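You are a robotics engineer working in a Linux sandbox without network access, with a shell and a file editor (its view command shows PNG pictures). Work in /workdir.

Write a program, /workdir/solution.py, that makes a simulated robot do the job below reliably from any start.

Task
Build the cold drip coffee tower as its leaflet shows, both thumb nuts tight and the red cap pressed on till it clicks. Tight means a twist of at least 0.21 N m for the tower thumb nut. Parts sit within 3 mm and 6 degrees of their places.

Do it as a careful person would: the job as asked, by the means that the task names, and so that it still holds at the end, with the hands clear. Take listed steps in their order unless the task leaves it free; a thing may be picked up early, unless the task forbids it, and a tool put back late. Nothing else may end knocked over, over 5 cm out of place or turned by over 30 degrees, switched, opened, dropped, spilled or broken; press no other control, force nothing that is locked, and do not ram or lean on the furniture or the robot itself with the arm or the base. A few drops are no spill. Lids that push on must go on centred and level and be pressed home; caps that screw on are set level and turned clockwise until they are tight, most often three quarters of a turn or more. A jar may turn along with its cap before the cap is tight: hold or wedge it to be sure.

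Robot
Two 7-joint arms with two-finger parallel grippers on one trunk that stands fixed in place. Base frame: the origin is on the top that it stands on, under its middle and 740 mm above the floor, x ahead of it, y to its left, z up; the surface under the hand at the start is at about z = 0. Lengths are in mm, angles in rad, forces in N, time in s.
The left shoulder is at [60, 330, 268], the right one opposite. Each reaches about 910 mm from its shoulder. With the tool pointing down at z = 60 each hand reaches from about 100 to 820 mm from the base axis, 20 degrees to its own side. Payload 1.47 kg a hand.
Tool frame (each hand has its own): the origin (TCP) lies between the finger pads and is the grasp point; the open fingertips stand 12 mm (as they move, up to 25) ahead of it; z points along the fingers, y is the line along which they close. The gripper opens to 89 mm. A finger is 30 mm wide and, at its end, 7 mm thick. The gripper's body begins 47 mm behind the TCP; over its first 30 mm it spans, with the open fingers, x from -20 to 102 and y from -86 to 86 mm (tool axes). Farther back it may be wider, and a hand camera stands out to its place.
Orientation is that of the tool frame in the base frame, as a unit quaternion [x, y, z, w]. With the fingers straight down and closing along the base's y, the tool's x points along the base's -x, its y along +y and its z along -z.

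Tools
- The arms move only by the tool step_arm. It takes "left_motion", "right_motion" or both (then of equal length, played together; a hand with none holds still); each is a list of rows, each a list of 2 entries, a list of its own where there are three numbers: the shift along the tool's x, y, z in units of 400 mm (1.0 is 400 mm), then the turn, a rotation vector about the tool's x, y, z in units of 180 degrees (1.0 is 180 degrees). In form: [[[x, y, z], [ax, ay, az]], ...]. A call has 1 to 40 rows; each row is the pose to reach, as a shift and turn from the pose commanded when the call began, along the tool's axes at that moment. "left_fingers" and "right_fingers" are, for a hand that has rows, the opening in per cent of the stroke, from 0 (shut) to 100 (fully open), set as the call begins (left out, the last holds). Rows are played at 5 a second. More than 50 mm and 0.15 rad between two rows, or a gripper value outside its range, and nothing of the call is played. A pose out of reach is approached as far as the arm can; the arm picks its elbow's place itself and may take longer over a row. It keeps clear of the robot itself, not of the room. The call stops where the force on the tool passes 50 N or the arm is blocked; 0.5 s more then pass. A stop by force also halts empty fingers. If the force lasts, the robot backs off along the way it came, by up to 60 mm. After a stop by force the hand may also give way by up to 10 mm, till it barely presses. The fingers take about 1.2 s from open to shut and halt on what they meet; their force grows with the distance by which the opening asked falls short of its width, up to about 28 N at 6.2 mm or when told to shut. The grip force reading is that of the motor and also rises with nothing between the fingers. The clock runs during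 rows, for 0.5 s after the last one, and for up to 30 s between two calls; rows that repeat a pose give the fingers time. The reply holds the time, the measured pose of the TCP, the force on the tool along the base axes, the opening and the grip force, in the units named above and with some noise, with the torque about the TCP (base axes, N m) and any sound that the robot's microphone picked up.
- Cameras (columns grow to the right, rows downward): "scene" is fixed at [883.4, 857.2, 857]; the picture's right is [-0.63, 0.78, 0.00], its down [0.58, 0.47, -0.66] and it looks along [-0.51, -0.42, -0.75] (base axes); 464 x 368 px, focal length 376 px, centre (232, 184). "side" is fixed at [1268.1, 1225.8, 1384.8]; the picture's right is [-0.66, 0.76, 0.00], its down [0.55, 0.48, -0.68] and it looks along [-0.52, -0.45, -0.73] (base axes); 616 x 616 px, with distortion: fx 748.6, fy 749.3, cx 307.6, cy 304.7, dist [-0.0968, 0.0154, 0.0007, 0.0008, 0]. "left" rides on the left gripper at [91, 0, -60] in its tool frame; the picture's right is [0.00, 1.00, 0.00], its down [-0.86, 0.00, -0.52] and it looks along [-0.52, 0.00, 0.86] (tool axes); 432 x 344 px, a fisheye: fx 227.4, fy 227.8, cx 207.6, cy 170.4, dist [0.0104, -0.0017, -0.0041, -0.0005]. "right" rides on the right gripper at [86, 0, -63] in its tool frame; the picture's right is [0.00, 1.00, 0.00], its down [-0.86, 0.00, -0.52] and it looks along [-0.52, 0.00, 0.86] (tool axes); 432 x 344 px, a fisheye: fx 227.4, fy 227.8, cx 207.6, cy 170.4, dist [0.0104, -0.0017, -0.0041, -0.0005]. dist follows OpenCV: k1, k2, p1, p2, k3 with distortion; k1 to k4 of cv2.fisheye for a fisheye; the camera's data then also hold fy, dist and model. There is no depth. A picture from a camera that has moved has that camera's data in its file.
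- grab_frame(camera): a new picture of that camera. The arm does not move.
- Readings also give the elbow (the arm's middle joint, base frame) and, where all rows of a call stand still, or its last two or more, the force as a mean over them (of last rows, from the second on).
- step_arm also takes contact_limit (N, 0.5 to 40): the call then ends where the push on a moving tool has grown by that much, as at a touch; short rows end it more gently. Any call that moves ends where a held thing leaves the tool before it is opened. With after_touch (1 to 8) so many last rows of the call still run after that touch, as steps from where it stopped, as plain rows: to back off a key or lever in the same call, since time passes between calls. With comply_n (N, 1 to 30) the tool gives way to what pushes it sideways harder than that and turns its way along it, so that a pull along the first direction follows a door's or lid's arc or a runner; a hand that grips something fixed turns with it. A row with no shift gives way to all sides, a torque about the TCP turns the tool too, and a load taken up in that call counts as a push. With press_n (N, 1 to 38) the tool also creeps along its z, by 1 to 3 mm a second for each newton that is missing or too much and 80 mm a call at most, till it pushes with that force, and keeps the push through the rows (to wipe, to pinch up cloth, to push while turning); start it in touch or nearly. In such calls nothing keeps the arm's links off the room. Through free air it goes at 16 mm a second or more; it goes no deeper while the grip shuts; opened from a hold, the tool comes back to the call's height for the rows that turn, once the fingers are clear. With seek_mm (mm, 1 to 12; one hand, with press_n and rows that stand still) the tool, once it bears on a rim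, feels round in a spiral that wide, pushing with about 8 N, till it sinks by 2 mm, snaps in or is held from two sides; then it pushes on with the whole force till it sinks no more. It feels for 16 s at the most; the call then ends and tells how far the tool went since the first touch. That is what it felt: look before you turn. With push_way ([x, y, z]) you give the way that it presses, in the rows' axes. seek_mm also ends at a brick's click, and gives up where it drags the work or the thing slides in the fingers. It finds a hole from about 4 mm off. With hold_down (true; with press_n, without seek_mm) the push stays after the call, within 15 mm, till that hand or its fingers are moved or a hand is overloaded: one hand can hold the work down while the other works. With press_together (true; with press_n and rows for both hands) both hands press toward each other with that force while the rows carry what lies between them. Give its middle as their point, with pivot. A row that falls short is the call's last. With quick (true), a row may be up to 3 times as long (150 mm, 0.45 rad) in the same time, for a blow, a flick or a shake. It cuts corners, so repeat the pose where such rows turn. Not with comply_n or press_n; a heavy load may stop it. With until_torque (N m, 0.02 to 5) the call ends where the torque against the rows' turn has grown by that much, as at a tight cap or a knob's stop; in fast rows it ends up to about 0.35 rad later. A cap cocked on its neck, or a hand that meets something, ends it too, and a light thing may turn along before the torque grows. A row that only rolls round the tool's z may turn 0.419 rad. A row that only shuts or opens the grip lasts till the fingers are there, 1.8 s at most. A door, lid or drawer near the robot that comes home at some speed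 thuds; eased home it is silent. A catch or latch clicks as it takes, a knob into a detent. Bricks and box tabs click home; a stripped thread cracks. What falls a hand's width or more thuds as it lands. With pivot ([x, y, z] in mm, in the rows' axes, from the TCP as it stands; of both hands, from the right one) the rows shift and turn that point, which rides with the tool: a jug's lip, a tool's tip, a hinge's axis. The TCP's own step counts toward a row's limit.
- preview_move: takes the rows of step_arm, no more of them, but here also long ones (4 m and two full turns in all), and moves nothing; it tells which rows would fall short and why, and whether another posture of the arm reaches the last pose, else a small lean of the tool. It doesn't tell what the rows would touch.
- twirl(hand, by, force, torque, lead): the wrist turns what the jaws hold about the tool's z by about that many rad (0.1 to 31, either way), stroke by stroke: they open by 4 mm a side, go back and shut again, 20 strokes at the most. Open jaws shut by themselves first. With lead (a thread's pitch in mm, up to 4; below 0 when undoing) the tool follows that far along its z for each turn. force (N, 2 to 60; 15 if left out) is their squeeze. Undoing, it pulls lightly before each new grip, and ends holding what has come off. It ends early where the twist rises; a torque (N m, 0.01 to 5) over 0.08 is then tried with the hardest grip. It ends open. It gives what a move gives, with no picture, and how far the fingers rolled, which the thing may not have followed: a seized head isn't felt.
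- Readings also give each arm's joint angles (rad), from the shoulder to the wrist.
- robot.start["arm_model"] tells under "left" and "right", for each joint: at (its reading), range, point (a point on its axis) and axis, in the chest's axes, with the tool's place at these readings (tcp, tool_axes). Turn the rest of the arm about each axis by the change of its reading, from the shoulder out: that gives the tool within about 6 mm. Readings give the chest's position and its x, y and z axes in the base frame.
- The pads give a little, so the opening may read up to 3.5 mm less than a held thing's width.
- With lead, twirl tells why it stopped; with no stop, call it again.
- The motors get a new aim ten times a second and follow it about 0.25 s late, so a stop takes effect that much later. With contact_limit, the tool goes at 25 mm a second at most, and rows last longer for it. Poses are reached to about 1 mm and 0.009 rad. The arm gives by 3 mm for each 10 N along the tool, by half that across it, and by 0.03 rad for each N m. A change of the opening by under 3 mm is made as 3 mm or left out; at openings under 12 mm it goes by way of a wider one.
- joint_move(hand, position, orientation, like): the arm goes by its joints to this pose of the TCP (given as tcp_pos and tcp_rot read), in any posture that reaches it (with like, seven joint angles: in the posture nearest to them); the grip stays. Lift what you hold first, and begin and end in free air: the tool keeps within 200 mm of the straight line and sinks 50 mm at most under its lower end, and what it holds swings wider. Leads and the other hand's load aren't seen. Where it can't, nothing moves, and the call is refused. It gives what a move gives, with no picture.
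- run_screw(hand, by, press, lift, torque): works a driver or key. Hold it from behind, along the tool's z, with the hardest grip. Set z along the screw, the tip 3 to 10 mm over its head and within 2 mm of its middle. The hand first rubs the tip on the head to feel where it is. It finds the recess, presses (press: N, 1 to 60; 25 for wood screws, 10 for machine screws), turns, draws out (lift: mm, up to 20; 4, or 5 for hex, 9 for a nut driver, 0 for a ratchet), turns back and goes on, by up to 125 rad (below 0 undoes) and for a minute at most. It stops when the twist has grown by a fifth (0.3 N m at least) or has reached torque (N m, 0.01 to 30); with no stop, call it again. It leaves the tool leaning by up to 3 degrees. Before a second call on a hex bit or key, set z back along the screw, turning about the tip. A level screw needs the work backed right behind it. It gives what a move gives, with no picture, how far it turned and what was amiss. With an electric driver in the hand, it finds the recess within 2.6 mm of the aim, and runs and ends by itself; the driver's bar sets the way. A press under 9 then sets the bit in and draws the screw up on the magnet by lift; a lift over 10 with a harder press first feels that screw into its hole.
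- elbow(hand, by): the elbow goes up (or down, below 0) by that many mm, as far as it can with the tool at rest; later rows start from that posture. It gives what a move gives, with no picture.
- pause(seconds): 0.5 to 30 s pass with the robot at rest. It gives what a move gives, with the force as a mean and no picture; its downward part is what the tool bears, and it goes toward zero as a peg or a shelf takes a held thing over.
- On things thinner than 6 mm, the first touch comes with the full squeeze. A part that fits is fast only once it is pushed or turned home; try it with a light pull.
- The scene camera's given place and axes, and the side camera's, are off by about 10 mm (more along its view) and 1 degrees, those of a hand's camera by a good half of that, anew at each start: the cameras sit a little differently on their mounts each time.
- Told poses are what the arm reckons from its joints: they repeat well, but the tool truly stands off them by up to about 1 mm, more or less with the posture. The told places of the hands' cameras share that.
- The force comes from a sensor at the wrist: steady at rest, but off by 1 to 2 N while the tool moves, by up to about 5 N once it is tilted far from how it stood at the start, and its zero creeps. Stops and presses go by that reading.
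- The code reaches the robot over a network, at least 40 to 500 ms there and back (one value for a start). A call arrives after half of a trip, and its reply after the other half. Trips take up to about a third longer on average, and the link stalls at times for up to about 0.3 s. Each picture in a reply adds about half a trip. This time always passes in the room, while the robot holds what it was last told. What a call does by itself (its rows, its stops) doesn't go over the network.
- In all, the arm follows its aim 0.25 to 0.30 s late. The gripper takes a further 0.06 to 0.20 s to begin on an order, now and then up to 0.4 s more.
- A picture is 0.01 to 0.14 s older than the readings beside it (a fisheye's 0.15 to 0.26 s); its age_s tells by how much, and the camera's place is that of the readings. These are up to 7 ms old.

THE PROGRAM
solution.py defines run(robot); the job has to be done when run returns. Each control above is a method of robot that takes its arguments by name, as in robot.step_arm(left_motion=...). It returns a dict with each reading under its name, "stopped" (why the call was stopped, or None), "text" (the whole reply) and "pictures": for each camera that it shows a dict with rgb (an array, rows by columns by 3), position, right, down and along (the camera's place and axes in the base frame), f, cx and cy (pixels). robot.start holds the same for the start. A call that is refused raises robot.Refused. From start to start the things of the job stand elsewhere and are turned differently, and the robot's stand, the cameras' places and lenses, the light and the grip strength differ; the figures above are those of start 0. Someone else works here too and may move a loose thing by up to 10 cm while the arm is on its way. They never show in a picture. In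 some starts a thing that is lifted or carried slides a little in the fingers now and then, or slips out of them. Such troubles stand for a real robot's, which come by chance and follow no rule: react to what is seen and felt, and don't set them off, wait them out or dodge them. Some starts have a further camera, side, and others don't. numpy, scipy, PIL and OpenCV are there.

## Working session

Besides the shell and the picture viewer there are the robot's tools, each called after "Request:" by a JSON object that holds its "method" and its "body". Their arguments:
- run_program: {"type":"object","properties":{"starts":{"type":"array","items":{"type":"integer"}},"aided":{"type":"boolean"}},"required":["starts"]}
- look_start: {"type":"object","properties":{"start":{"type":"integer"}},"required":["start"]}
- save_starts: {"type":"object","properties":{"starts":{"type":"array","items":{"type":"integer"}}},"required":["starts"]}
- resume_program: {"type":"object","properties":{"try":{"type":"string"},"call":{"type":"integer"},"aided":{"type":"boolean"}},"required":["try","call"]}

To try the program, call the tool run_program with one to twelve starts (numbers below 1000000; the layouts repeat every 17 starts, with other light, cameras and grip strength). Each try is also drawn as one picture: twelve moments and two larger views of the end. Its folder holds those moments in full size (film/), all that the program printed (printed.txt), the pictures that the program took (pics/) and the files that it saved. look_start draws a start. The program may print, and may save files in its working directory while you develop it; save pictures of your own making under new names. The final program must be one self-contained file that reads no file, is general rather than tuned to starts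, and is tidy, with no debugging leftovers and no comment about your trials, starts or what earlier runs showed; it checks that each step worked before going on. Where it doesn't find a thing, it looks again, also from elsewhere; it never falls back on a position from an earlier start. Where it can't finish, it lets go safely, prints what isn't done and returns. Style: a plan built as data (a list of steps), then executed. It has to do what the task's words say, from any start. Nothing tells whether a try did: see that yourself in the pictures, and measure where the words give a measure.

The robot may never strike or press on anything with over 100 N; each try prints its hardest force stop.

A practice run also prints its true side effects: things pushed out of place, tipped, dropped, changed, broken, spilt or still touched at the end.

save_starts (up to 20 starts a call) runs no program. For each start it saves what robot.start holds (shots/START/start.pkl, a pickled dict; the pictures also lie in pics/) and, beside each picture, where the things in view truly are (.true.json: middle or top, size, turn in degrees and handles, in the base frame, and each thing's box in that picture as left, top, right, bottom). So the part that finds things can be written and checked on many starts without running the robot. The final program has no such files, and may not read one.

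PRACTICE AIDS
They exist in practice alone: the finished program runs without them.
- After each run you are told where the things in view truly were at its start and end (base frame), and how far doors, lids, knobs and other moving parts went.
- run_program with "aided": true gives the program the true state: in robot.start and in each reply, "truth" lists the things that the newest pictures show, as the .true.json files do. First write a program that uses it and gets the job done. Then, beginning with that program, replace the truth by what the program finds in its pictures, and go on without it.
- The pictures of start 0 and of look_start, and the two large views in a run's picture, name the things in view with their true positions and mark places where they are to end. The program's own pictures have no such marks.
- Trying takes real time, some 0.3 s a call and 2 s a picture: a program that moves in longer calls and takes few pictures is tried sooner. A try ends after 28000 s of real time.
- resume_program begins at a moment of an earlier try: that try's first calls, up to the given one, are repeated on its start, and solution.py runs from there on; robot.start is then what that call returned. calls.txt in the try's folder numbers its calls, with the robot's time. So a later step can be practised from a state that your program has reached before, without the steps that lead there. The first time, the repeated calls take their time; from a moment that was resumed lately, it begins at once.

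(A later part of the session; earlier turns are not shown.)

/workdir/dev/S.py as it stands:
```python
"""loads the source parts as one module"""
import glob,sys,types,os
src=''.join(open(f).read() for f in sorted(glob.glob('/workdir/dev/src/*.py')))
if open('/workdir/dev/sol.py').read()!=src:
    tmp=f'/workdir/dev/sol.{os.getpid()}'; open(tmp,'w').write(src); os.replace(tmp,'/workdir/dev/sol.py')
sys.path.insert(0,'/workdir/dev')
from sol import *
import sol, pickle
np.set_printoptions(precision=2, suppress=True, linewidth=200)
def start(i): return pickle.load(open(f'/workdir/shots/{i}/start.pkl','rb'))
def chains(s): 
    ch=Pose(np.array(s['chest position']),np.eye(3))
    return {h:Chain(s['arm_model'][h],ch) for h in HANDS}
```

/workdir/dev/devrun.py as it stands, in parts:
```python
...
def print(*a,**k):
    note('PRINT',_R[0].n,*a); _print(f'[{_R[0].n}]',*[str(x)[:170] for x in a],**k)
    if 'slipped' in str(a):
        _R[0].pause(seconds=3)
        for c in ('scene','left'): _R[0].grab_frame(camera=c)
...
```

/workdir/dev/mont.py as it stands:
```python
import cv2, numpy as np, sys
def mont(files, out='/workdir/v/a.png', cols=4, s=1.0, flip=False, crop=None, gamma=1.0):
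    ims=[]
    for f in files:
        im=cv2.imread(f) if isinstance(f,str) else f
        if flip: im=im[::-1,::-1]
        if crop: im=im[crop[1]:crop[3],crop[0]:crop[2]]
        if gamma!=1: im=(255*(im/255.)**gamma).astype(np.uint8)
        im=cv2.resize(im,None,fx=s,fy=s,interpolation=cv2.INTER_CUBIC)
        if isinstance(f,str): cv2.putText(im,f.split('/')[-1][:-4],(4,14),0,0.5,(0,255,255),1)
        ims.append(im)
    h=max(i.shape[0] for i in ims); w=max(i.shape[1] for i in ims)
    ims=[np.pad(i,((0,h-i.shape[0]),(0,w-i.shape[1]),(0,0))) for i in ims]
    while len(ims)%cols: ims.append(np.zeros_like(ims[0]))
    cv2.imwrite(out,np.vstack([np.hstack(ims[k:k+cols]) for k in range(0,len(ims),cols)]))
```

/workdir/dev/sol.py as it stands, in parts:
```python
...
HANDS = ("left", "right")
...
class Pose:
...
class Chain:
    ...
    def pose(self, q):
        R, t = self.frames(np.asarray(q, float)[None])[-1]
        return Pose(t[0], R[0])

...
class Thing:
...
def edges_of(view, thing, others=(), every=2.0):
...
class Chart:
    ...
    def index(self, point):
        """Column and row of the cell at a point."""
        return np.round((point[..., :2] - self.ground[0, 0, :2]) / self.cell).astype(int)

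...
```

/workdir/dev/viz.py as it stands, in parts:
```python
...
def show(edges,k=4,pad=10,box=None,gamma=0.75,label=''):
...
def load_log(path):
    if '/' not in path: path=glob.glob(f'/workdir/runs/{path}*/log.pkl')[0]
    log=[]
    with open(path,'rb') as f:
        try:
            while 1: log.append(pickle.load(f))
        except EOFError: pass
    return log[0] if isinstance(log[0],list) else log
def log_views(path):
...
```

```bash
cd /workdir/dev; python lg.py 023_start146 355 420 q | cut -c1-420
```

```text
355 591s step_ l 3x [0. 0. 0.] fingers=47.3 | [265.9, -4.5, 261.6] F [0.2, 0.0, 0.4] o 41.5   [0.98, -0.28, 0.04, 2.23, 0.01, 1.19, 0.91]
356 592s step_ l 3x [-0.  0.  8.] | [265.9, -4.6, 254.0] F [0.1, 0.1, 0.5] o 41.5   [0.98, -0.28, 0.04, 2.25, 0.01, 1.16, 0.91]
357 pic left
358 594s step_ l 5x [ 0.4 -0.  19.4] contact_limit=6.0 | [265.8, -4.4, 234.2] F [0.3, 0.1, 0.5] o 41.5   [0.97, -0.26, 0.04, 2.3, 0.01, 1.11, 0.91]
359 659s twirl l  by=31.0 force=20.0 torque=0.3 lead=1.5 | [265.1, -4.3, 231.7] F [0.2, -0.1, 0.0] o 44.9   [0.96, -0.27, 0.05, 2.31, 0.02, 1.09, -2.77]
360 661s step_ l 5x [ -0.1  -0.2 -20. ] fingers=47.3 | [265.6, -3.8, 251.2] F [0.3, 0.1, 0.0] o 41.5   [0.96, -0.27, 0.06, 2.26, 0.02, 1.16, -2.76]
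361 pic left
362 663s step_ l 6x [-0.6 -0.2 22. ] contact_limit=6.0 | [265.4, -3.9, 228.6] F [0.3, 0.1, 0.5] o 41.5   [0.96, -0.26, 0.06, 2.3, 0.02, 1.09, -2.76]
363 726s twirl l  by=31.0 force=20.0 torque=0.3 lead=1.5 | [265.2, -4.3, 225.0] F [0.5, -0.1, 0.2] o 44.4   [0.89, -0.26, 0.12, 2.32, 0.04, 1.07, -2.78]
364 727s step_ l 5x [ -0.1  -0.1 -20. ] fingers=47.3 | [264.6, -4.0, 245.3] F [0.1, -0.1, 0.3] o 41.2   [0.89, -0.27, 0.12, 2.27, 0.03, 1.14, -2.77]
365 pic left
366 730s step_ l 5x [-0.9 -0.1 17.9] contact_limit=6.0 | [265.3, -5.1, 227.9] F [0.1, 0.1, 0.3] o 41.2   [0.89, -0.25, 0.12, 2.3, 0.03, 1.09, -2.77]
367 754s twirl l  by=31.0 force=20.0 torque=0.3 lead=1.5 | [265.3, -5.0, 227.1] F [0.2, 0.1, 0.2] o 44.4 the twist at the wrist rose to the torque asked for  [0.72, -0.26, 0.28, 2.31, 0.08, 1.09, -1.4]
368 756s step_ l 5x [  0.   0. -20.] fingers=47.3 | [265.1, -4.9, 247.1] F [0.2, -0.1, 0.0] o 41.5   [0.72, -0.28, 0.27, 2.26, 0.08, 1.15, -1.4]
369 pic left
370 757s step_ l 1x [  0.   0. -10.] | [265.6, -3.8, 257.2] F [0.1, -0.3, 0.2] o 41.5   [0.72, -0.29, 0.27, 2.24, 0.08, 1.18, -1.41]
371 758s joint l like [0.9, -0.2, 0.13, 2.09, 0.04, 1.24, -1.75] got [0.895, -0.195, 0.141, 2.094, 0.04, 1.239, -1.754] | [267.3, -36.5, 281.2] F [0.2, -0.3, 0.4] o 41.5   
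372 760s joint l like [1.08, -0.1, 0.0, 1.95, 0.0, 1.3, -2.09] got [1.079, -0.098, 0.005, 1.943, 0.002, 1.302, -2.094] | [269.4, -67.1, 299.4] F [0.1, -0.2, 0.4] o 41.5   
373 762s step_ l 6x [0. 0. 0.] fingers=100.0 | [269.7, -67.4, 300.0] F [0.1, 0.1, 0.2] o 88.8   [1.08, -0.1, 0.01, 1.95, 0.0, 1.3, -2.09]
374 pic left
375 766s joint l like [1.09, -0.1, -0.0, 1.95, -0.0, 1.3, 0.0] got [0.944, -0.101, 0.131, 1.944, 0.017, 1.299, -0.017] | [270.0, -67.3, 299.6] F [0.3, -0.1, 0.3] o 88.8   
376 767s pause l  seconds=0.5 | [269.9, -67.3, 299.6] F [0.4, -0.3, 0.4] o 88.8   [0.94, -0.1, 0.13, 1.94, 0.02, 1.3, -0.02]
377 pic left
378 770s joint l like [1.09, -0.1, -0.0, 1.95, -0.0, 1.3, 2.09] got [0.981, -0.101, 0.098, 1.946, 0.012, 1.299, 2.084] | [270.3, -67.1, 299.7] F [0.3, -0.3, 0.2] o 88.8   
379 771s pause l  seconds=0.5 | [270.2, -67.1, 299.7] F [0.4, -0.2, 0.2] o 88.8   [0.98, -0.1, 0.1, 1.95, 0.01, 1.3, 2.08]
380 pic left
381 776s joint l like [0.31, -0.14, 0.07, 1.82, 0.01, 1.46, 1.39] got [0.305, -0.141, 0.08, 1.822, 0.01, 1.463, 1.391] | [462.2, 163.4, 358.0] F [0.2, -0.2, 0.4] o 88.8   
382 779s joint l like [-0.35, -0.18, 0.04, 1.7, 0.01, 1.62, 0.69] got [-0.353, -0.182, 0.045, 1.702, 0.007, 1.623, 0.702] | [454.0, 452.3, 413.9] F [0.3, -0.1, 0.1] o 88.8   
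383 781s joint l like [-1.02, -0.22, 0.02, 1.58, 0.0, 1.79, 0.0] got [-1.033, -0.225, 0.03, 1.581, 0.003, 1.785, 0.0] | [265.3, 649.5, 467.7] F [0.2, -0.1, 0.3] o 88.8   
384 784s joint r like [-0.59, -0.28, 0.02, 1.86, 0.0, 1.56, 0.44] got [-0.578, -0.278, 0.003, 1.859, -0.002, 1.56, 0.438] | [387.0, -542.1, 391.5] F [0.0, 1.0, 0.3] o 24.4   
385 785s joint r like [-0.16, -0.33, 0.01, 2.14, 0.0, 1.33, 0.88] got [-0.164, -0.332, 0.017, 2.14, 0.002, 1.333, 0.873] | [436.9, -385.3, 309.6] F [-0.1, 0.7, -0.2] o 24.4   
386 787s joint r like [0.28, -0.38, 0.01, 2.42, 0.0, 1.1, 1.32] got [0.251, -0.386, 0.028, 2.424, 0.012, 1.103, 1.311] | [401.3, -231.0, 227.2] F [-0.2, 0.6, 0.0] o 24.4   
387 788s joint r like [0.71, -0.44, -0.0, 2.71, -0.0, 0.87, 1.76] got [0.71, -0.436, 0.002, 2.704, -0.005, 0.876, 1.761] | [296.9, -126.8, 148.5] F [-0.1, 0.7, 0.3] o 24.4   
388 790s step_ r 4x [0. 0. 0.] fingers=54.1 | [296.9, -126.8, 148.4] F [-0.3, 0.6, 0.4] o 48.4   [0.71, -0.44, 0.0, 2.7, -0.0, 0.88, 1.76]
389 pic right
390 793s step_ r 7x [ 0.4  0.5 94. ] | [296.3, -127.3, 54.4] F [-0.2, 0.5, 0.2] o 48.4   [0.69, -0.16, 0.02, 2.81, 0.0, 0.5, 1.76]
391 pic right
392 795s step_ r 6x [-0.8  0.5 26.1] contact_limit=8.0 | [295.3, -127.3, 28.3] F [0.0, 0.7, -0.1] o 48.4   [0.69, -0.06, 0.02, 2.82, -0.0, 0.39, 1.76]
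393 797s step_ r 6x [0. 0. 0.] fingers=0.0 | [295.3, -127.4, 28.3] F [-0.1, 1.2, 0.0] o 29.5   [0.69, -0.06, 0.02, 2.82, -0.0, 0.39, 1.76]
394 pic right
395 799s step_ r 3x [  0.  -0. -20.] | [295.6, -126.8, 49.0] F [-0.3, 0.7, -0.5] o 29.5   [0.69, -0.14, 0.03, 2.81, 0.0, 0.47, 1.76]
396 804s step_ r 22x [-153.3   80.8 -208.2] | [149.1, -34.1, 256.8] F [0.1, 0.7, -0.7] o 29.5   [1.12, -0.58, 0.13, 2.48, 0.08, 1.24, 1.46]
397 805s step_ r 4x [-32.4 -36.5  -1.9] | [126.1, 8.2, 258.9] F [0.0, 0.8, -0.7] o 29.5   [1.16, -0.46, 0.19, 2.38, 0.09, 1.21, 1.4]
398 806s pause r  seconds=0.5 | [126.4, 8.3, 259.0] F [-0.2, 0.8, -0.7] o 29.5   [1.16, -0.46, 0.19, 2.38, 0.09, 1.21, 1.4]
399 pic right
400 809s step_ r 7x [ 1.6 -1.1 14.2] | [128.2, 8.8, 244.5] F [0.0, 0.5, -0.4] o 29.5   [1.16, -0.44, 0.2, 2.41, 0.08, 1.16, 1.4]
401 pic right
402 810s step_ r 1x [-0.3  0.3  2. ] | [128.0, 8.9, 242.1] F [-0.5, 0.6, -0.7] o 29.5   [1.15, -0.44, 0.2, 2.42, 0.08, 1.16, 1.4]
403 812s step_ r 10x [-0.2  0.  14. ] contact_limit=4.0 | [127.4, 9.8, 238.5] F [-0.7, 0.9, -0.3] o 29.5 stopped in row 5 (right hand): CONTACT  [1.15, -0.44, 0.2, 2.43, 0.08, 1.15, 1.4]
404 813s step_ r 1x [ 0.  -0.  -1.5] | [128.2, 8.7, 240.3] F [-0.3, 0.6, -0.6] o 29.5   [1.15, -0.44, 0.2, 2.42, 0.08, 1.15, 1.4]
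405 814s step_ r 2x [ 1.2 -0.1  0. ] contact_limit=4.0 | [128.7, 9.8, 240.3] F [-0.3, 0.8, -0.6] o 29.5   [1.15, -0.44, 0.2, 2.42, 0.08, 1.15, 1.4]
406 815s step_ r 8x [-0.1  0.  11.2] contact_limit=4.0 | [128.7, 9.7, 240.3] F [0.0, 0.4, 0.5] o 29.5 stopped in row 4 (right hand): CONTACT  [1.15, -0.44, 0.2, 2.42, 0.08, 1.15, 1.4]
407 816s step_ r 1x [ 0.  -0.  -1.5] | [129.2, 8.9, 241.6] F [-0.1, 0.8, -0.4] o 29.5   [1.15, -0.44, 0.2, 2.42, 0.08, 1.15, 1.4]
408 817s step_ r 3x [-2.4  0.2 -0. ] contact_limit=4.0 | [126.8, 9.6, 241.2] F [-0.3, 0.5, -0.7] o 29.5   [1.15, -0.44, 0.2, 2.42, 0.09, 1.15, 1.4]
409 820s step_ r 10x [-0.2  0.  14. ] contact_limit=4.0 | [126.5, 9.3, 231.6] F [-0.6, 0.5, 0.1] o 29.5 stopped in row 10 (right hand): CONTACT  [1.15, -0.44, 0.21, 2.44, 0.09, 1.13, 1.4]
410 821s step_ r 3x [0. 0. 0.] fingers=43.4 | [126.5, 9.2, 231.6] F [-0.2, 0.5, -0.1] o 38.9   [1.15, -0.44, 0.21, 2.44, 0.09, 1.13, 1.4]
411 823s step_ r 5x [  0.3  -0.1 -25. ] | [126.8, 9.1, 256.3] F [-0.1, 0.5, 0.2] o 38.9   [1.14, -0.45, 0.21, 2.38, 0.09, 1.2, 1.4]
412 pic right
413 825s step_ r 1x [ 0.1 -0.  -5. ] | [126.8, 9.0, 261.3] F [-0.2, 0.4, 0.0] o 38.9   [1.14, -0.46, 0.2, 2.37, 0.09, 1.22, 1.4]
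414 826s joint r like [1.37, -0.44, -0.0, 2.37, -0.0, 1.21, 1.22] got [1.321, -0.44, 0.047, 2.363, 0.019, 1.22, 1.204] | [127.7, 9.7, 262.8] F [-0.1, 0.9, -0.1] o 38.9   
415 828s step_ r 3x [0. 0. 0.] fingers=47.3 | [127.7, 9.7, 262.7] F [0.1, 0.6, -0.2] o 42.0   [1.32, -0.44, 0.05, 2.36, 0.02, 1.22, 1.2]
416 829s step_ r 3x [-0. -0.  8.] | [127.7, 9.8, 254.3] F [0.0, 0.9, 0.1] o 42.0   [1.32, -0.44, 0.05, 2.38, 0.02, 1.2, 1.2]
417 pic right
418 831s step_ r 5x [-1.2  0.3 19.3] contact_limit=6.0 | [127.0, 9.7, 234.9] F [0.1, 0.4, 0.3] o 42.0   [1.31, -0.42, 0.06, 2.43, 0.02, 1.14, 1.2]
419 896s twirl r  by=31.0 force=20.0 torque=0.3 lead=1.5 | [125.7, 9.0, 232.2] F [0.1, 0.2, 0.1] o 44.4   [0.13, -0.87, 0.97, 2.39, 0.7, 1.41, 3.04]
420 897s step_ r 5x [  0.2   0.2 -20. ] fingers=47.3 | [125.6, 8.5, 252.5] F [-0.2, 0.8, 0.1] o 41.2   [0.07, -0.96, 0.96, 2.34, 0.73, 1.51, 2.99]
```

```bash
cd /workdir/dev; python - <<'E'
from viz import *
log=load_log('023_start146')
for k in (359,363,367,419,548,549,550):
    n,kw,r=log[k]; print(k,n,{a:b for a,b in kw.items() if 'motion' not in a}); print('\n'.join(l for l in r['text'].split('\n') if not l.startswith(('left_','right_','chest')) )[:900]); print({a:b for a,b in r.items() if 'moment' in a or 'gripper' in a}); print()
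print(list(r.keys()))
E
```

```text
359 twirl {'hand': 'left', 'by': 31, 'force': 20, 'torque': 0.3, 'lead': 1.5}
time_s: 659.4
fingers rolled: 19.373
strokes: 7
{'left_moment': [0.02, 0.03, -0.01], 'left_gripper_force': 0.0, 'right_moment': [-0.1, -0.02, 0.0], 'right_gripper_force': 0.1}

363 twirl {'hand': 'left', 'by': 31, 'force': 20, 'torque': 0.3, 'lead': 1.5}
time_s: 725.7
fingers rolled: 15.708
strokes: 6
{'left_moment': [0.02, 0.06, 0.0], 'left_gripper_force': 0.1, 'right_moment': [-0.11, -0.02, 0.0], 'right_gripper_force': 0.1}

367 twirl {'hand': 'left', 'by': 31, 'force': 20, 'torque': 0.3, 'lead': 1.5}
time_s: 754.3
fingers rolled: 2.304
strokes: 3
stopped: the twist at the wrist rose to the torque asked for
{'left_moment': [-0.01, 0.01, -0.01], 'left_gripper_force': 0.0, 'right_moment': [-0.1, -0.02, 0.0], 'right_gripper_force': 0.1}

419 twirl {'hand': 'right', 'by': 31, 'force': 20, 'torque': 0.3, 'lead': 1.5}
time_s: 895.6
fingers rolled: 18.151
strokes: 7
{'left_moment': [-0.03, 0.05, -0.01], 'left_gripper_force': 0.0, 'right_moment': [-0.05, -0.02, 0.01], 'right_gripper_force': 0.1}

548 step_arm {'press_n': 20}
time_s: 1213.4
right joints allow a turn about the tool's z of: [4.014, -4.014]
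heard: snap
{'left_moment': [0.0, 0.0, -0.01], 'left_gripper_force': 0.1, 'right_moment': [-0.24, 0.03, 0.01], 'right_gripper_force': 22.7}

549 step_arm {'press_n': 30}
time_s: 1216.2
right joints allow a turn about the tool's z of: [4.014, -4.014]
{'left_moment': [0.01, -0.01, -0.01], 'left_gripper_force': 0.0, 'right_moment': [-0.38, 0.07, 0.01], 'right_gripper_force': 22.0}

550 step_arm {'press_n': 38}
time_s: 1219.1
right joints allow a turn about the tool's z of: [4.014, -4.014]
{'left_moment': [-0.02, -0.03, -0.01], 'left_gripper_force': 0.1, 'right_moment': [-0.48, 0.09, 0.01], 'right_gripper_force': 22.1}

['stopped', 'text', 'time_s', 'left_tcp_pos', 'left_tcp_rot', 'left_contact_force', 'left_mean force', 'left_moment', 'left_opening', 'left_gripper_force', 'left_joint angles', 'left_elbow', 'right_tcp_pos', 'right_tcp_rot', 'right_contact_force', 'right_mean force', 'right_moment', 'right_opening', 'right_gripper_force', 'right_joint angles', 'right_elbow', "right joints allow a turn about the tool's z of", 'chest position', 'chest axes', 'truth', 'pictures']
```

```bash
cd /workdir/dev; cat ../runs/023_start143/notes.txt | sed -n '/set the nut on one/,$p' | cut -c1-200 | head -150
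```

```text
== 271 512s set the nut on one post
   276 confirm left err [ 0.4 -0.7 -0. ] true z 0.0 tilt 0
   278 confirm left err [-0.1 -0.4 -0.2] true z 0.0 tilt 0
   284 carry left [ 0.4  0.2 -0.2  1.7  0.   1.2 -0.7]
   286 follow_tower 0.51
   286 sight_load 0.62 hold [-0.3 -0.1 28.8] tilt 1.3 err [ 0.4  0.6 -0.4] true z 230.0 tilt 0
   286 sight place-base [ 0.2 -0.4  0. ] base err [-0.3 -0.5 -0.6] true z 0.0 tilt 0
   288 follow_tower 0.49
   288 sight_load 0.59 hold [-0.9 -0.  29.4] tilt 0.3 err [ 0.2  0.4 -0.9] true z 216.0 tilt 1
   288 sight place-base [0.1 0.1 0. ] base err [ 0.1 -0.2 -0.4] true z 0.0 tilt 0
   290 lower 6.4 F [-0.8  0.6  0.1]
   293 lower 7.7 F [-0.4  0.2  0.4]
   296 lower -1.0 F [0.3 0.3 0.5]
   299 follow_tower 0.52
   299 inspect nut 0.65 seen-thought [-0.4 -0.2 -0.1] err [ 0.3 -0.3  0.4] true z 203.0 tilt 0
== 299 556s tighten the nut on one post
   304 follow_tower 0.52
   304 inspect nut 0.67 seen-thought [ 0.1 -0.3 -0.3] err [ 0.2 -0.2  0.2] true z 203.0 tilt 0
   308 follow_tower 0.61
   308 inspect nut 0.7 seen-thought [ 0.   0.3 -3.3] err [-0.8  0.4 -0.1] true z 200.0 tilt 0
   312 follow_tower 0.59
   312 inspect nut 0.64 seen-thought [ 0.2  0.3 -3.7] err [-0.3  0.2 -0.9] true z 197.0 tilt 0
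   316 follow_tower 0.53
   316 inspect nut 0.61 seen-thought [-0.8 -0.2 -1.3] err [ 0.   0.3 -1.1] true z 196.0 tilt 0
== 316 738s set the nut on the other post
   323 confirm left err [ 0.5 -1.  -0. ] true z 0.0 tilt 0
   325 confirm left err [ 0.3 -0.4 -0.2] true z 0.0 tilt 0
   331 carry left [ 0.4 -0.1 -0.3  2.1 -0.   1.2 -0.8]
   333 follow_tower 0.5
   333 sight_load 0.71 hold [-1.5 -0.1 29.5] tilt 1.1 err [-0.6  0.5 -0.5] true z 230.0 tilt 0
   333 sight place-base [ 0.  -0.1  0. ] base err [ 0.5 -1.6 -0.1] true z 0.0 tilt 0
   335 follow_tower 0.42
   335 sight_load 0.64 hold [-1.5 -0.  29.5] tilt 0.1 err [-0.2  0.9 -1.2] true z 217.0 tilt 1
   335 sight place-base [0.1 0.  0. ] base err [ 0.5 -1.8 -0.1] true z 0.0 tilt 0
   337 lower 7.5 F [ 0.3  0.4 -0.2]
   340 lower 7.5 F [0.1 0.3 0. ]
   343 lower 7.3 F [0.1 0.5 0.1]
   346 lower 7.3 F [-0.1  0.2 -0.1]
   349 lower 7.4 F [-0.4  0.2  0.1]
   352 lower 7.4 F [-0.1  0.3 -0.2]
   355 lower 7.4 F [ 0.1  0.4 -0.2]
   358 sight_load 0.62 hold [-1.6  0.  29.5] tilt 0.5 err [-0.5  1.1 -0.5] true z 213.0 tilt 2
   360 lower 7.2 F [-0.2  0.5 -0.2]
   363 follow_tower 0.41
   363 inspect nut 0.05 seen-thought [-0.3  0.2  0.4] err [-23.4  26.2   8. ] true z 196.0 tilt 180
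== 363 804s tighten the nut on the other post
   367 follow_tower 0.39
   367 inspect nut 0.09 seen-thought [ 0.  -0.1  2.8] err [-22.   25.6  10.4] true z 196.0 tilt 180
   371 follow_tower 0.36
   371 inspect nut 0.09 seen-thought [-0.5 -0.4  2.8] err [-23.8  24.8  13.1] true z 196.0 tilt 180
   375 follow_tower 0.44
   375 inspect nut 0.1 seen-thought [-0.3 -0.   0.4] err [-24.   24.6  13.6] true z 196.0 tilt 180
   379 follow_tower 0.37
   379 inspect nut 0.1 seen-thought [ 0.  -0.1  0.2] err [-23.8  24.8  13.8] true z 196.0 tilt 180
   383 follow_tower 0.34
   383 inspect nut 0.09 seen-thought [-0.2 -0.3  0.3] err [-23.6  24.6  14.1] true z 196.0 tilt 180
   387 follow_tower 0.35
   387 inspect nut 0.1 seen-thought [-0.1 -0.1  0.2] err [-23.4  24.8  14.3] true z 196.0 tilt 180
   391 follow_tower 0.41
   391 inspect nut 0.12 seen-thought [-0.4 -0.4 -3. ] err [-25.2  23.9  11.2] true z 196.0 tilt 180
PRINT 394 tighten the nut on the other post: the nut does not get tight
   399 follow_tower 0.46
   399 inspect nut 0.11 seen-thought [-0.5  0.3 -2. ] err [-25.9  23.9   9.2] true z 196.0 tilt 180
   403 follow_tower 0.51
   403 inspect nut 0.1 seen-thought [-0.6  0.4  1. ] err [-26.6  24.6  10.2] true z 196.0 tilt 180
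   407 follow_tower 0.48
   407 inspect nut 0.09 seen-thought [-0.5  0.6 -1.4] err [-26.3  25.7   8.8] true z 196.0 tilt 180
   411 follow_tower 0.46
   411 inspect nut 0.1 seen-thought [0.2 0.5 0.2] err [-26.8  26.2   9. ] true z 196.0 tilt 180
   415 follow_tower 0.48
   415 inspect nut 0.09 seen-thought [-0.4  0.8 -1.4] err [-27.   26.2   7.6] true z 196.0 tilt 180
   419 follow_tower 0.5
   419 inspect nut 0.11 seen-thought [-0.1  0.6  0.6] err [-26.6  27.2   8.2] true z 196.0 tilt 180
   423 follow_tower 0.5
   423 inspect nut 0.1 seen-thought [-0.5  0.9 -1.2] err [-27.1  27.7   7. ] true z 196.0 tilt 180
PRINT 426 tighten the nut on the other post: the nut does not get tight
   431 follow_tower 0.5
   431 inspect nut 0.18 seen-thought [-0.2  0.2 -5.8] err [-28.5  28.1   1.2] true z 196.0 tilt 180
   435 follow_tower 0.54
   435 inspect nut 0.13 seen-thought [-0.2  0.1 -5.6] err [-28.7  28.2  -4.5] true z 196.0 tilt 180
   439 follow_tower 0.48
   439 inspect nut 0.17 seen-thought [-0.6  0.1 -5.4] err [-28.6  28.1  -5.4] true z 196.0 tilt 180
   443 follow_tower 0.51
   443 inspect nut 0.2 seen-thought [ 1.2  0.1 -4.1] err [-27.6  28.4  -4.1] true z 196.0 tilt 180
   447 follow_tower 0.48
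   447 inspect nut 0.16 seen-thought [-0.5 -0.5 -3.5] err [-28.   27.5  -3.6] true z 196.0 tilt 180
   451 follow_tower 0.53
   451 inspect nut 0.1 seen-thought [-0.1 -0.  -0.1] err [-28.2  28.9  -0.1] true z 196.0 tilt 180
   455 follow_tower 0.65
   455 inspect nut 0.07 seen-thought [-0.3  0.6  4. ] err [-28.4  29.    4.2] true z 196.0 tilt 180
PRINT 458 tighten the nut on the other post: the nut does not get tight
   463 follow_tower 0.54
   463 inspect nut 0.16 seen-thought [ 0.1  0.7 -5.1] err [-28.7  29.4  -1. ] true z 196.0 tilt 180
   467 follow_tower 0.52
   467 inspect nut 0.15 seen-thought [ 0.1 -0.2 -6.3] err [-29.2  29.   -6.4] true z 196.0 tilt 180
   471 follow_tower 0.67
   471 inspect nut 0.1 seen-thought [-0.3  0.2  3.8] err [-28.8  29.6   3.9] true z 196.0 tilt 180
   475 follow_tower 0.59
   475 inspect nut 0.08 seen-thought [-0.5  0.5 -2.5] err [-31.   30.2   1.1] true z 196.0 tilt 180
   479 follow_tower 0.59
   479 inspect nut 0.09 seen-thought [-0.1 -0.2  3. ] err [-31.6  26.6   4.5] true z 196.0 tilt 180
   483 follow_tower 0.45
   483 inspect nut 0.11 seen-thought [ 0.   0.3 -2.6] err [-32.1  27.    1.9] true z 196.0 tilt 180
   487 follow_tower 0.5
   487 inspect nut 0.13 seen-thought [-0.3 -0.4  0.3] err [-32.8  26.3   2.1] true z 196.0 tilt 180
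PRINT 490 tighten the nut on the other post: the nut does not get tight
   495 follow_tower 0.44
   495 inspect nut 0.14 seen-thought [-0.1  0.4 -5. ] err [-32.4  26.7  -2.8] true z 196.0 tilt 180
   499 follow_tower 0.46
   499 inspect nut 0.14 seen-thought [ 0.3 -0.3 -7.3] err [-32.   26.7  -7.3] true z 196.0 tilt 180
   503 follow_tower 0.53
   503 inspect nut 0.07 seen-thought [ 0.  -0.1 -3.1] err [-35.3  28.2  -3.2] true z 196.0 tilt 180
   507 follow_tower 0.58
   507 inspect nut 0.07 seen-thought [0.1 0.  0.2] err [-40.  29.   0.] true z 196.0 tilt 180
   511 follow_tower 0.26
   511 inspect nut 0.16 seen-thought [-0.2 -0.4 -6.8] err [-38.7  27.5  -6.5] true z 196.0 tilt 180
   515 follow_tower 0.65
   515 inspect nut 0.09 seen-thought [-0.3  0.1  3.2] err [-39.3  27.4   3.1] true z 196.0 tilt 180
   519 follow_tower 0.6
   519 inspect nut 0.07 seen-thought [-0.2  0.1 -2.9] err [-41.1  27.    0. ] true z 196.0 tilt 180
PRINT 522 tighten the nut on the other post: the nut does not get tight
   527 follow_tower 0.51
   527 inspect nut 0.17 seen-thought [ 0.1 -0.1 -0.3] err [-41.3  25.3  -0.1] true z 196.0 tilt 180
   531 follow_tower 0.55
   531 inspect nut 0.09 seen-thought [-0.4  0.2  2.2] err [-43.9  24.9   2.1] true z 196.0 tilt 180
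   535 follow_tower 0.56
   535 inspect nut 0.09 seen-thought [-0.1 -0.5 -0.6] err [-43.7  26.6   1.5] true z 196.0 tilt 180
   539 follow_tower 0.66
   539 inspect nut 0.1 seen-thought [-0.1 -0.1 -2.6] err [-41.8  30.7  -1. ] true z 196.0 tilt 180
   543 follow_tower 0.58
   543 inspect nut 0.07 seen-thought [0.1 0.1 0.4] err [-42.4  30.4   0. ] true z 196.0 tilt 180
   547 follow_tower 0.64
   547 inspect nut 0.11 seen-thought [-0.4  0.6  1.1] err [-42.4  28.8   1.5] true z 196.0 tilt 180
   551 follow_tower 0.64
   551 inspect nut 0.11 seen-thought [ 0.3  0.  -0.1] err [-42.2  29.1   1.4] true z 196.0 tilt 180
PRINT 554 tighten the nut on the other post: the nut does not get tight
PRINT 554 GAVE UP tighten the nut on the other post gave up after 6 tries
== 554 2667s set the jar
   561 confirm left err [ 0.1 -2.8 -0.1] true z 0.0 tilt 0
   563 confirm left err [-0.3  0.4 -0.1] true z 0.0 tilt 0
   569 carry left [ 0.   0.   0.1  1.9 -0.   1.2 -1.5]
   571 follow_tower 0.64
   571 sight_load 0.53 hold [ 0.2  0.1 56.7] tilt 0.2 err [0.1 0.5 0.2] true z 214.0 tilt 0
   571 sight place-base [ 0.5 -0.3  0. ] base err [ 0.  -0.2 -0.2] true z 0.0 tilt 0
PRINT 572 set the jar: the left hand did not get where it was sent (out of reach)
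   575 carry left [ 0.4 -0.1  0.5  2.6  0.   0.6 -1.5]
   577 sight_load 0.14 hold [ 0.5  0.  56.7] tilt 0.9 err [-0.9 -0.5  4.3] true z 13.0 tilt 9
   584 confirm left err [0.4 0.3 0. ] true z 0.0 tilt 0
   586 confirm left err [ 0.6  0.6 -0. ] true z 0.0 tilt 0
   592 carry left [-0.   0.   0.2  1.9 -0.   1.2 -0.7]
```

```bash
cd /workdir/dev; python lg.py 023_start143 330 364 | cut -c1-220; python lg.py 023_start143 568 580 q| cut -c1-260; cat inhand.py | head -40
```

```text
330 764s step_ l 22x [-184.9 -139.5 -124.4] | [404.2, 223.9, 173.3] F [0.1, 0.5, -0.9] o 29.7   
331 767s step_ l 11x [ -23.3 -106.8  -85.8] | [494.1, 287.1, 259.3] F [0.4, 0.4, -0.9] o 29.7   
332 768s pause l  seconds=0.5 | [494.0, 286.2, 259.0] F [0.4, 0.5, -0.8] o 29.7   
333 pic left
334 771s step_ l 7x [ 3.4  0.3 13.1] | [495.8, 283.2, 245.3] F [0.4, 0.5, -1.1] o 29.7   
335 pic left
336 773s step_ l 1x [0.1 0.2 2. ] | [495.6, 283.0, 244.0] F [0.4, 0.5, -0.8] o 29.7   
337 774s step_ l 10x [ 0.2  0.  14. ] contact_limit=4.0 | [496.0, 283.2, 240.5] F [0.3, 0.4, -0.2] o 29.7 stopped in row 5 (left hand): CONTACT  
338 775s step_ l 1x [-0.  -0.  -1.5] | [496.1, 283.2, 242.3] F [0.1, 0.2, -0.6] o 29.7   
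339 776s step_ l 2x [ 0.7 -1.  -0. ] contact_limit=4.0 | [497.1, 282.3, 242.1] F [0.3, 0.6, -1.0] o 29.7   
340 778s step_ l 9x [ 0.2  0.  12.6] contact_limit=4.0 | [497.3, 282.8, 240.5] F [0.1, 0.3, 0.0] o 29.7 stopped in row 4 (left hand): CONTACT  
341 779s step_ l 1x [-0.  -0.  -1.5] | [497.1, 283.1, 242.2] F [0.1, 0.3, -0.8] o 29.7   
342 780s step_ l 3x [-1.3  2.   0. ] contact_limit=4.0 | [495.2, 282.6, 241.9] F [0.4, 0.4, -1.0] o 29.7   
343 781s step_ l 9x [ 0.2  0.  12.6] contact_limit=4.0 | [494.9, 282.3, 240.3] F [0.1, 0.5, 0.1] o 29.7 stopped in row 4 (left hand): CONTACT  
344 782s step_ l 1x [-0.  -0.  -1.5] | [494.7, 282.1, 242.3] F [0.0, 0.5, -0.9] o 29.7   
345 783s step_ l 2x [-0.5 -1.1  0. ] contact_limit=4.0 | [495.3, 283.7, 242.1] F [0.3, 0.3, -1.0] o 29.7   
346 785s step_ l 9x [ 0.2  0.  12.6] contact_limit=4.0 | [495.8, 283.4, 240.3] F [-0.1, 0.2, -0.1] o 29.7 stopped in row 4 (left hand): CONTACT  
347 786s step_ l 1x [-0.  -0.  -1.5] | [495.6, 283.3, 242.2] F [0.2, 0.5, -0.8] o 29.7   
348 787s step_ l 3x [ 2.4  0.1 -0. ] contact_limit=4.0 | [496.3, 281.8, 241.4] F [0.2, 0.4, -1.2] o 29.7   
349 788s step_ l 9x [ 0.2  0.  12.6] contact_limit=4.0 | [496.2, 281.4, 240.4] F [-0.4, 0.2, 0.1] o 29.7 stopped in row 4 (left hand): CONTACT  
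350 789s step_ l 1x [-0.  -0.  -1.5] | [496.4, 281.6, 241.1] F [0.0, 0.2, -1.3] o 29.7   
351 790s step_ l 2x [-0.7  1.   0. ] contact_limit=4.0 | [495.3, 281.5, 241.7] F [0.3, 0.2, -0.8] o 29.7   
352 792s step_ l 9x [ 0.2  0.  12.6] contact_limit=4.0 | [495.5, 281.0, 240.4] F [-0.1, 0.3, -0.2] o 29.7 stopped in row 4 (left hand): CONTACT  
353 793s step_ l 1x [-0.  -0.  -1.5] | [495.2, 281.5, 242.3] F [0.1, 0.4, -0.9] o 29.7   
354 794s step_ l 3x [-1.1 -2.1  0. ] contact_limit=4.0 | [497.3, 283.3, 241.7] F [0.1, 0.5, -1.0] o 29.7   
355 796s step_ l 9x [ 0.2  0.  12.6] contact_limit=4.0 | [496.9, 283.5, 240.4] F [0.1, 0.4, -0.2] o 29.7 stopped in row 4 (left hand): CONTACT  
356 796s step_ l 1x [-0.  -0.  -1.5] | [496.5, 283.4, 242.1] F [0.0, 0.4, -1.2] o 29.7   
357 798s pause l  seconds=0.5 | [496.6, 283.3, 242.0] F [0.0, 0.5, -1.0] o 29.7   
358 pic left
359 799s step_ l 2x [ 0.5  1.  -0.1] contact_limit=4.0 | [495.8, 282.3, 241.6] F [0.1, 0.4, -1.0] o 29.7   
360 800s step_ l 9x [ 0.1  0.  12.6] contact_limit=4.0 | [496.0, 282.2, 240.2] F [-0.2, 0.5, -0.2] o 29.7 stopped in row 4 (left hand): CONTACT  
361 802s step_ l 3x [0. 0. 0.] fingers=43.6 | [496.0, 282.2, 240.2] F [0.2, 0.5, -0.3] o 38.9   
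362 804s step_ l 5x [ -0.2  -0.1 -25. ] | [495.7, 282.5, 265.2] F [0.3, 0.4, -0.4] o 38.9   
363 pic left
364 806s joint l like [0.1, -0.13, 0.01, 2.08, 0.0, 1.19, -0.9] got [0.113, -0.131, -0.012, 2.086, -0.003, 1.183, -0.895] | [495.2, 285.7, 262.2] F [0.2, 0.3, -0.3] o 38.9   
568 2697s step_ l 22x [  89.4 -136.8 -223. ] | [493.6, 260.6, 300.2] F [-0.8, 1.1, -1.7] o 58.0   [0.03, -0.14, 0.12, 1.98, 0.02, 1.3, -1.51]
569 2699s step_ l 4x [ 15.2 -39.3  28.9] | [531.5, 242.7, 270.7] F [-0.7, 1.1, -1.6] o 58.0   [0.05, 0.01, 0.14, 1.91, -0.0, 1.22, -1.48]
570 2700s pause l  seconds=0.5 | [531.2, 242.7, 270.9] F [-0.7, 1.0, -1.6] o 58.0   [0.05, 0.01, 0.14, 1.91, -0.0, 1.23, -1.48]
571 pic left
572 2703s step_ l 7x [ 0.3  0.7 14.4] | [531.7, 239.8, 264.2] F [-1.6, -2.3, 9.8] o 58.0   [0.05, 0.01, 0.14, 1.92, -0.0, 1.2, -1.47]
573 2704s step_ l 2x [ -0.   -0.1 -20. ] | [530.3, 242.2, 276.7] F [-0.7, 0.9, -1.7] o 58.0   [0.05, 0.0, 0.14, 1.9, 0.0, 1.24, -1.48]
574 2712s step_ l 22x [111.6 164.2 171.7] | [357.2, 146.4, 104.1] F [-0.7, 1.1, -1.9] o 58.0   [0.26, -0.2, 0.3, 2.64, 0.08, 0.69, -1.55]
575 2714s step_ l 9x [111.    7.4  30.2] | [300.9, 50.7, 73.6] F [-1.0, 1.1, -2.1] o 58.0   [0.41, -0.05, 0.45, 2.6, 0.03, 0.58, -1.51]
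576 2716s pause l  seconds=0.5 | [301.0, 50.7, 74.0] F [-1.0, 1.0, -1.8] o 58.0   [0.41, -0.05, 0.45, 2.6, 0.03, 0.58, -1.51]
577 pic left
578 2720s step_ l 16x [-0.8 -0.1 23. ] contact_limit=4.0 | [301.9, 50.2, 59.4] F [-0.9, 1.2, -0.5] o 58.0 stopped in row 12 (left hand): CONTACT  [0.41, 0.0, 0.45, 2.6, 0.0, 0.54, -1.49]
579 2721s step_ l 3x [0. 0. 0.] fingers=75.5 | [301.9, 50.2, 59.3] F [-1.0, 1.2, -0.9] o 67.2   [0.41, 0.0, 0.45, 2.6, 0.0, 0.54, -1.49]
580 2723s step_ l 5x [  0.1   0.  -25. ] | [302.0, 50.4, 84.5] F [-0.9, 1.2, -0.8] o 67.2   [0.41, -0.08, 0.45, 2.59, 0.06, 0.63, -1.54]
"""true pose of the held part in the tool frame at each picture"""
from viz import *
for run in sys.argv[1:]:
    V,M,log=log_views(run); prev=None
    for v in V:
        if v.reading[v.hand+'_gripper_force']<10 or not v.truth: continue
        t=min(v.truth,key=lambda t:np.linalg.norm(np.subtract(t['centre'],v.tool.p)))
        d=np.subtract(t['centre'],v.tool.p)
        print(run,v.k,t['name'],'tool-axes',(v.tool.R.T@d).round(1),'foot-top',t['foot_top_z'],'tcp z',v.tool.p[2],'open',v.opening,'N',v.reading[v.hand+'_gripper_force'],{k:t[k] for k in t if 'til' in k or 'lean' in k or 'up' in k})
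```

```bash
cd /workdir/dev; cat > st.py <<'E'
"""state at a look: st(run, n) -> view, things"""
from viz import *
_c={}
def looks(run):
    if run not in _c:
        L=[]
        with open(glob.glob(f'/workdir/runs/{run}*/looks.pkl')[0],'rb') as f:
            try:
                while 1: L.append(pickle.load(f))
            except EOFError: pass
        _c.clear(); _c[run]=(L,log_views(run))
    return _c[run]
def state(run,k,which=-1):
    """the view of call k with the bench's state last dumped at or before it"""
    L,(V,M,log)=looks(run); d=[l for l in L if l['n']<=k][which]; v=[v for v in V if v.k==k][0]
    a=d['arms'][HANDS.index(v.hand)]; v.mount.pose=Pose(*a['mount']); v.mount.paint=a['paint']
    T=lambda key:[Thing(n,Pose(*p)) for n,p in d[key]]
    tower,loose=T('tower'),T('loose'); load=loose[a['load']] if a['load'] is not None else None
    if load: load.pose=v.pose@Pose(*a['hold'])
    return v,tower,loose,load,d
E
python - <<'E'
from st import *
v,tower,loose,load,d=state('023_start143',335)
for t in v.truth: print(t['name'],t['centre'],t['yaw'],t['foot_top_z'])
b=tower[0]; print(b.pose.p,np.degrees(b.pose.yaw),b.pose([70,0,0]),b.pose([-70,0,0]),load.pose.p)
ims=[]
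for k in (333,335,358):
    v,tower,loose,load,d=state('023_start143',k)
    E=[edges_of(v,t,tower+[load]) for t in [tower[0],tower[-2],load,Thing('posts',tower[0].pose)]]
    ims.append(show(E,box=620,label=str(k)))
mont(ims,cols=3)
E
```

```text
drip tower base [532.0, 228.0, 106.0] 123.0 [0.0, 212.0]
amber carafe [532.0, 229.0, 53.0] -119.0 [20.0, 86.0]
tower shelf [532.0, 227.0, 190.0] -57.0 [184.0, 196.0]
white filter cup [532.0, 227.0, 119.0] 101.0 [92.0, 146.0]
stemmed sieve [532.0, 226.0, 128.0] 138.0 [96.0, 160.0]
black drip spreader [532.0, 226.0, 148.0] -45.0 [140.0, 155.0]
brass post sleeve [493.0, 286.0, 151.0] 70.0 [118.0, 184.0]
brass post sleeve [569.0, 169.0, 151.0] -125.0 [118.0, 184.0]
tower shelf [532.0, 227.0, 112.0] 123.0 [106.0, 118.0]
clear water jar [357.0, 350.0, 34.0] 0.0 [0.0, 68.0]
drip valve [444.0, 382.0, 44.0] -104.0 [0.0, 88.0]
wooden jar lid [461.0, 108.0, 8.0] -41.0 [0.0, 16.0]
tower thumb nut [570.0, 169.0, 203.0] 53.0 [196.0, 211.0]
tower thumb nut [495.0, 284.0, 224.0] 40.0 [217.0, 232.0]
red valve cap [693.0, 390.0, 8.0] -23.0 [0.0, 16.0]
cold drip tower leaflet [326.0, 602.0, 133.0] 53.0 [0.0, 265.0]
[532.46 226.19  -0.09] 123.14061053117568 [494.2  284.81  -0.09] [570.73 167.58  -0.09] [494.81 284.95 215.78]
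```

View /workdir/v/a.png

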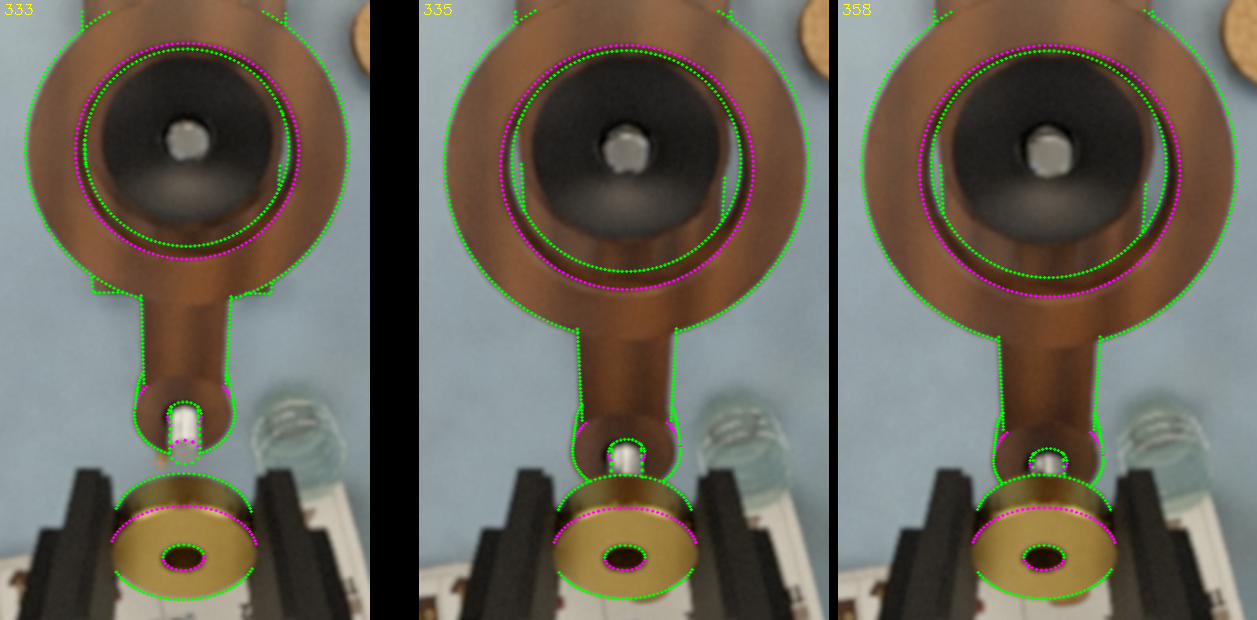

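```bash
cd /workdir/dev; cat > moved.py <<'E'
"""when did the leaflet / base move"""
from viz import *
for run in sys.argv[2:]:
    log=load_log(run); last=None; out=[]
    for k,(n,kw,r) in enumerate(log):
        if n not in('grab_frame','start'): continue
        for t in r.get('truth',[]):
            if sys.argv[1] in t['name']:
                c=np.r_[t['centre'][:2],t['yaw']]
                if last is None or np.abs(c-last).max()>2: out.append(f'{pk if last is not None else 0}-{k}:{c.astype(int).tolist()}'); last=c
                pk=k
    print(run,*out)
E
python moved.py leaflet $(ls ../runs | grep ^023); echo; python moved.py base $(ls ../runs | grep ^023); cat slips.py
```

```text
023_start136 0-46:[14, 685, 80] 306-319:[35, 690, 79] 319-332:[82, 692, 73] 332-346:[129, 692, 69] 346-350:[158, 688, 72] 350-354:[162, 687, 73]
023_start138 0-0:[36, 652, 100] 252-349:[51, 666, 101] 385-399:[125, 682, 103] 399-403:[187, 685, 109]
023_start142 0-0:[-43, 617, 102] 409-507:[-31, 695, 103]
023_start143 0-0:[326, 602, 53]
023_start144 0-0:[43, 670, 96] 275-313:[40, 669, 96] 318-439:[45, 692, 86]
023_start146 0-93:[-166, 301, 94]
023_start149 0-271:[43, 659, 91]
023_start150 0-131:[32, 684, 89] 242-426:[34, 703, 88]
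023_start152 0-48:[27, 636, 88] 402-406:[27, 640, 88]

023_start136 0-0:[332, 394, 113] 332-346:[328, 397, 113]
023_start138 0-0:[302, 313, 92] 399-403:[303, 318, 95]
023_start142 0-0:[267, 394, -9] 446-450:[270, 396, -8]
023_start143 0-0:[532, 228, 123] 475-479:[533, 232, 126] 507-511:[533, 235, 127] 519-527:[534, 240, 130] 535-539:[529, 239, 127] 543-547:[530, 243, 130]
023_start144 0-0:[285, 299, 43] 368-372:[288, 302, 44] 392-396:[288, 305, 45]
023_start146 0-0:[195, 2, 174]
023_start149 0-0:[406, 297, -90] 341-345:[403, 295, -93]
023_start150 0-0:[286, 296, 17] 375-379:[288, 299, 18] 379-383:[289, 302, 20]
023_start152 0-0:[244, 301, -80]
"""lists slip-outs in logs"""
from viz import *
import os
for run in sys.argv[1:]:
  for path in sorted(glob.glob(f'/workdir/runs/{run}*/log.pkl')):
    try: log=load_log(path)
    except Exception as e: continue
    last=None; grip=None
    for k,(n,kw,r) in enumerate(log):
        if 'left_tcp_pos' not in r: continue
        for h in HANDS:
            if kw.get(h+'_fingers',100)<=0 or (h+'_fingers' in kw and r[h+'_gripper_force']>10): grip=(k,h,r['time_s'],r[h+'_tcp_pos'],r[h+'_opening'])
        if r.get('stopped') and 'left the tool' in r['stopped'] and grip:
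            h=grip[1]; p=np.array(grip[3])
            before=[t for _,_,x in log[:k] for t in x.get('truth') or [] if np.linalg.norm(np.subtract(t['centre'],p)[:2])<32]
            nm=before[-1]['name'] if before else '?'
            after=[t for _,_,x in log[k:k+25] for t in x.get('truth') or [] if t['name']==nm]
            heard=[l for l in r['text'].split('\n') if 'heard' in l]
            print(path.split('/')[-2],k,n,nm,'gripped',grip[3],f'open {grip[4]} | call from',last[h+'_tcp_pos'],f"+{last['time_s']-grip[2]:.1f}s to",r[h+'_tcp_pos'],f"+{r['time_s']-grip[2]:.1f}s open",r[h+'_opening'],heard,'->',[(t['centre'],t.get('tilt')) for t in after[:2]])
        last=r
```

```bash
cd /workdir/dev; python slips.py 0 2>&1 | cut -c1-420
```

```text
010_start13 58 step_arm tower shelf gripped [221.9, 40.3, 27.4] open 15.6 | call from [222.2, 39.9, 37.6] +1.3s to [222.5, 40.1, 157.1] +2.9s open 0.0 [] -> [([239.0, 85.0, 13.0], 2), ([285.0, 672.0, 6.0], 0)]
014_start13 107 step_arm drip valve gripped [505.8, 464.7, 91.8] open 8.1 | call from [505.7, 464.6, 101.3] +1.3s to [505.3, 464.2, 219.4] +2.8s open 0.0 [] -> [([612.0, 498.0, -303.0], 18)]
015_start13 105 step_arm drip valve gripped [505.8, 464.7, 91.4] open 8.1 | call from [505.8, 464.7, 91.4] +0.0s to [505.6, 464.6, 146.8] +1.7s open 0.0 [] -> [([439.0, 446.0, 9.0], 98)]
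020_start120 271 joint_move white filter cup gripped [463.2, -2.1, 55.7] open 48.1 | call from [463.2, -2.7, 185.8] +4.0s to [465.1, 163.6, 248.1] +6.3s open 15.1 ['heard: thud, thud'] -> [([824.0, 183.0, -696.0], 144), ([1591.0, 505.0, -711.0], 78)]
023_start142 175 step_arm stemmed sieve gripped [417.8, 272.7, 78.7] open 11.9 | call from [418.3, 272.3, 98.6] +2.4s to [491.9, 366.9, 124.7] +5.6s open 0.0 [] -> [([559.0, 293.0, 13.0], 102), ([1247.0, 110.0, -727.0], 103)]
023_start142 467 step_arm tower thumb nut gripped [386.7, 68.8, 28.6] open 29.2 | call from [386.3, 68.7, 48.3] +2.4s to [493.8, 174.6, 150.3] +7.6s open 0.0 ['heard: thud'] -> [([496.0, 66.0, 8.0], 0), ([339.0, 386.0, 203.0], 0)]
023_start146 328 step_arm tower thumb nut gripped [179.9, -101.3, 28.0] open 29.2 | call from [179.8, -101.0, 48.5] +1.3s to [293.9, -111.5, 152.9] +6.4s open 0.0 ['heard: thud'] -> [([295.0, -126.0, 8.0], 0), ([422.0, 210.0, 8.0], 0)]
023_start150 331 step_arm tower thumb nut gripped [521.4, 519.1, 28.3] open 29.2 | call from [520.7, 518.8, 48.9] +1.6s to [521.2, 519.0, 50.8] +2.3s open 0.0 [] -> [([219.0, 275.0, 203.0], 0), ([520.0, 518.0, 8.0], 0)]
```

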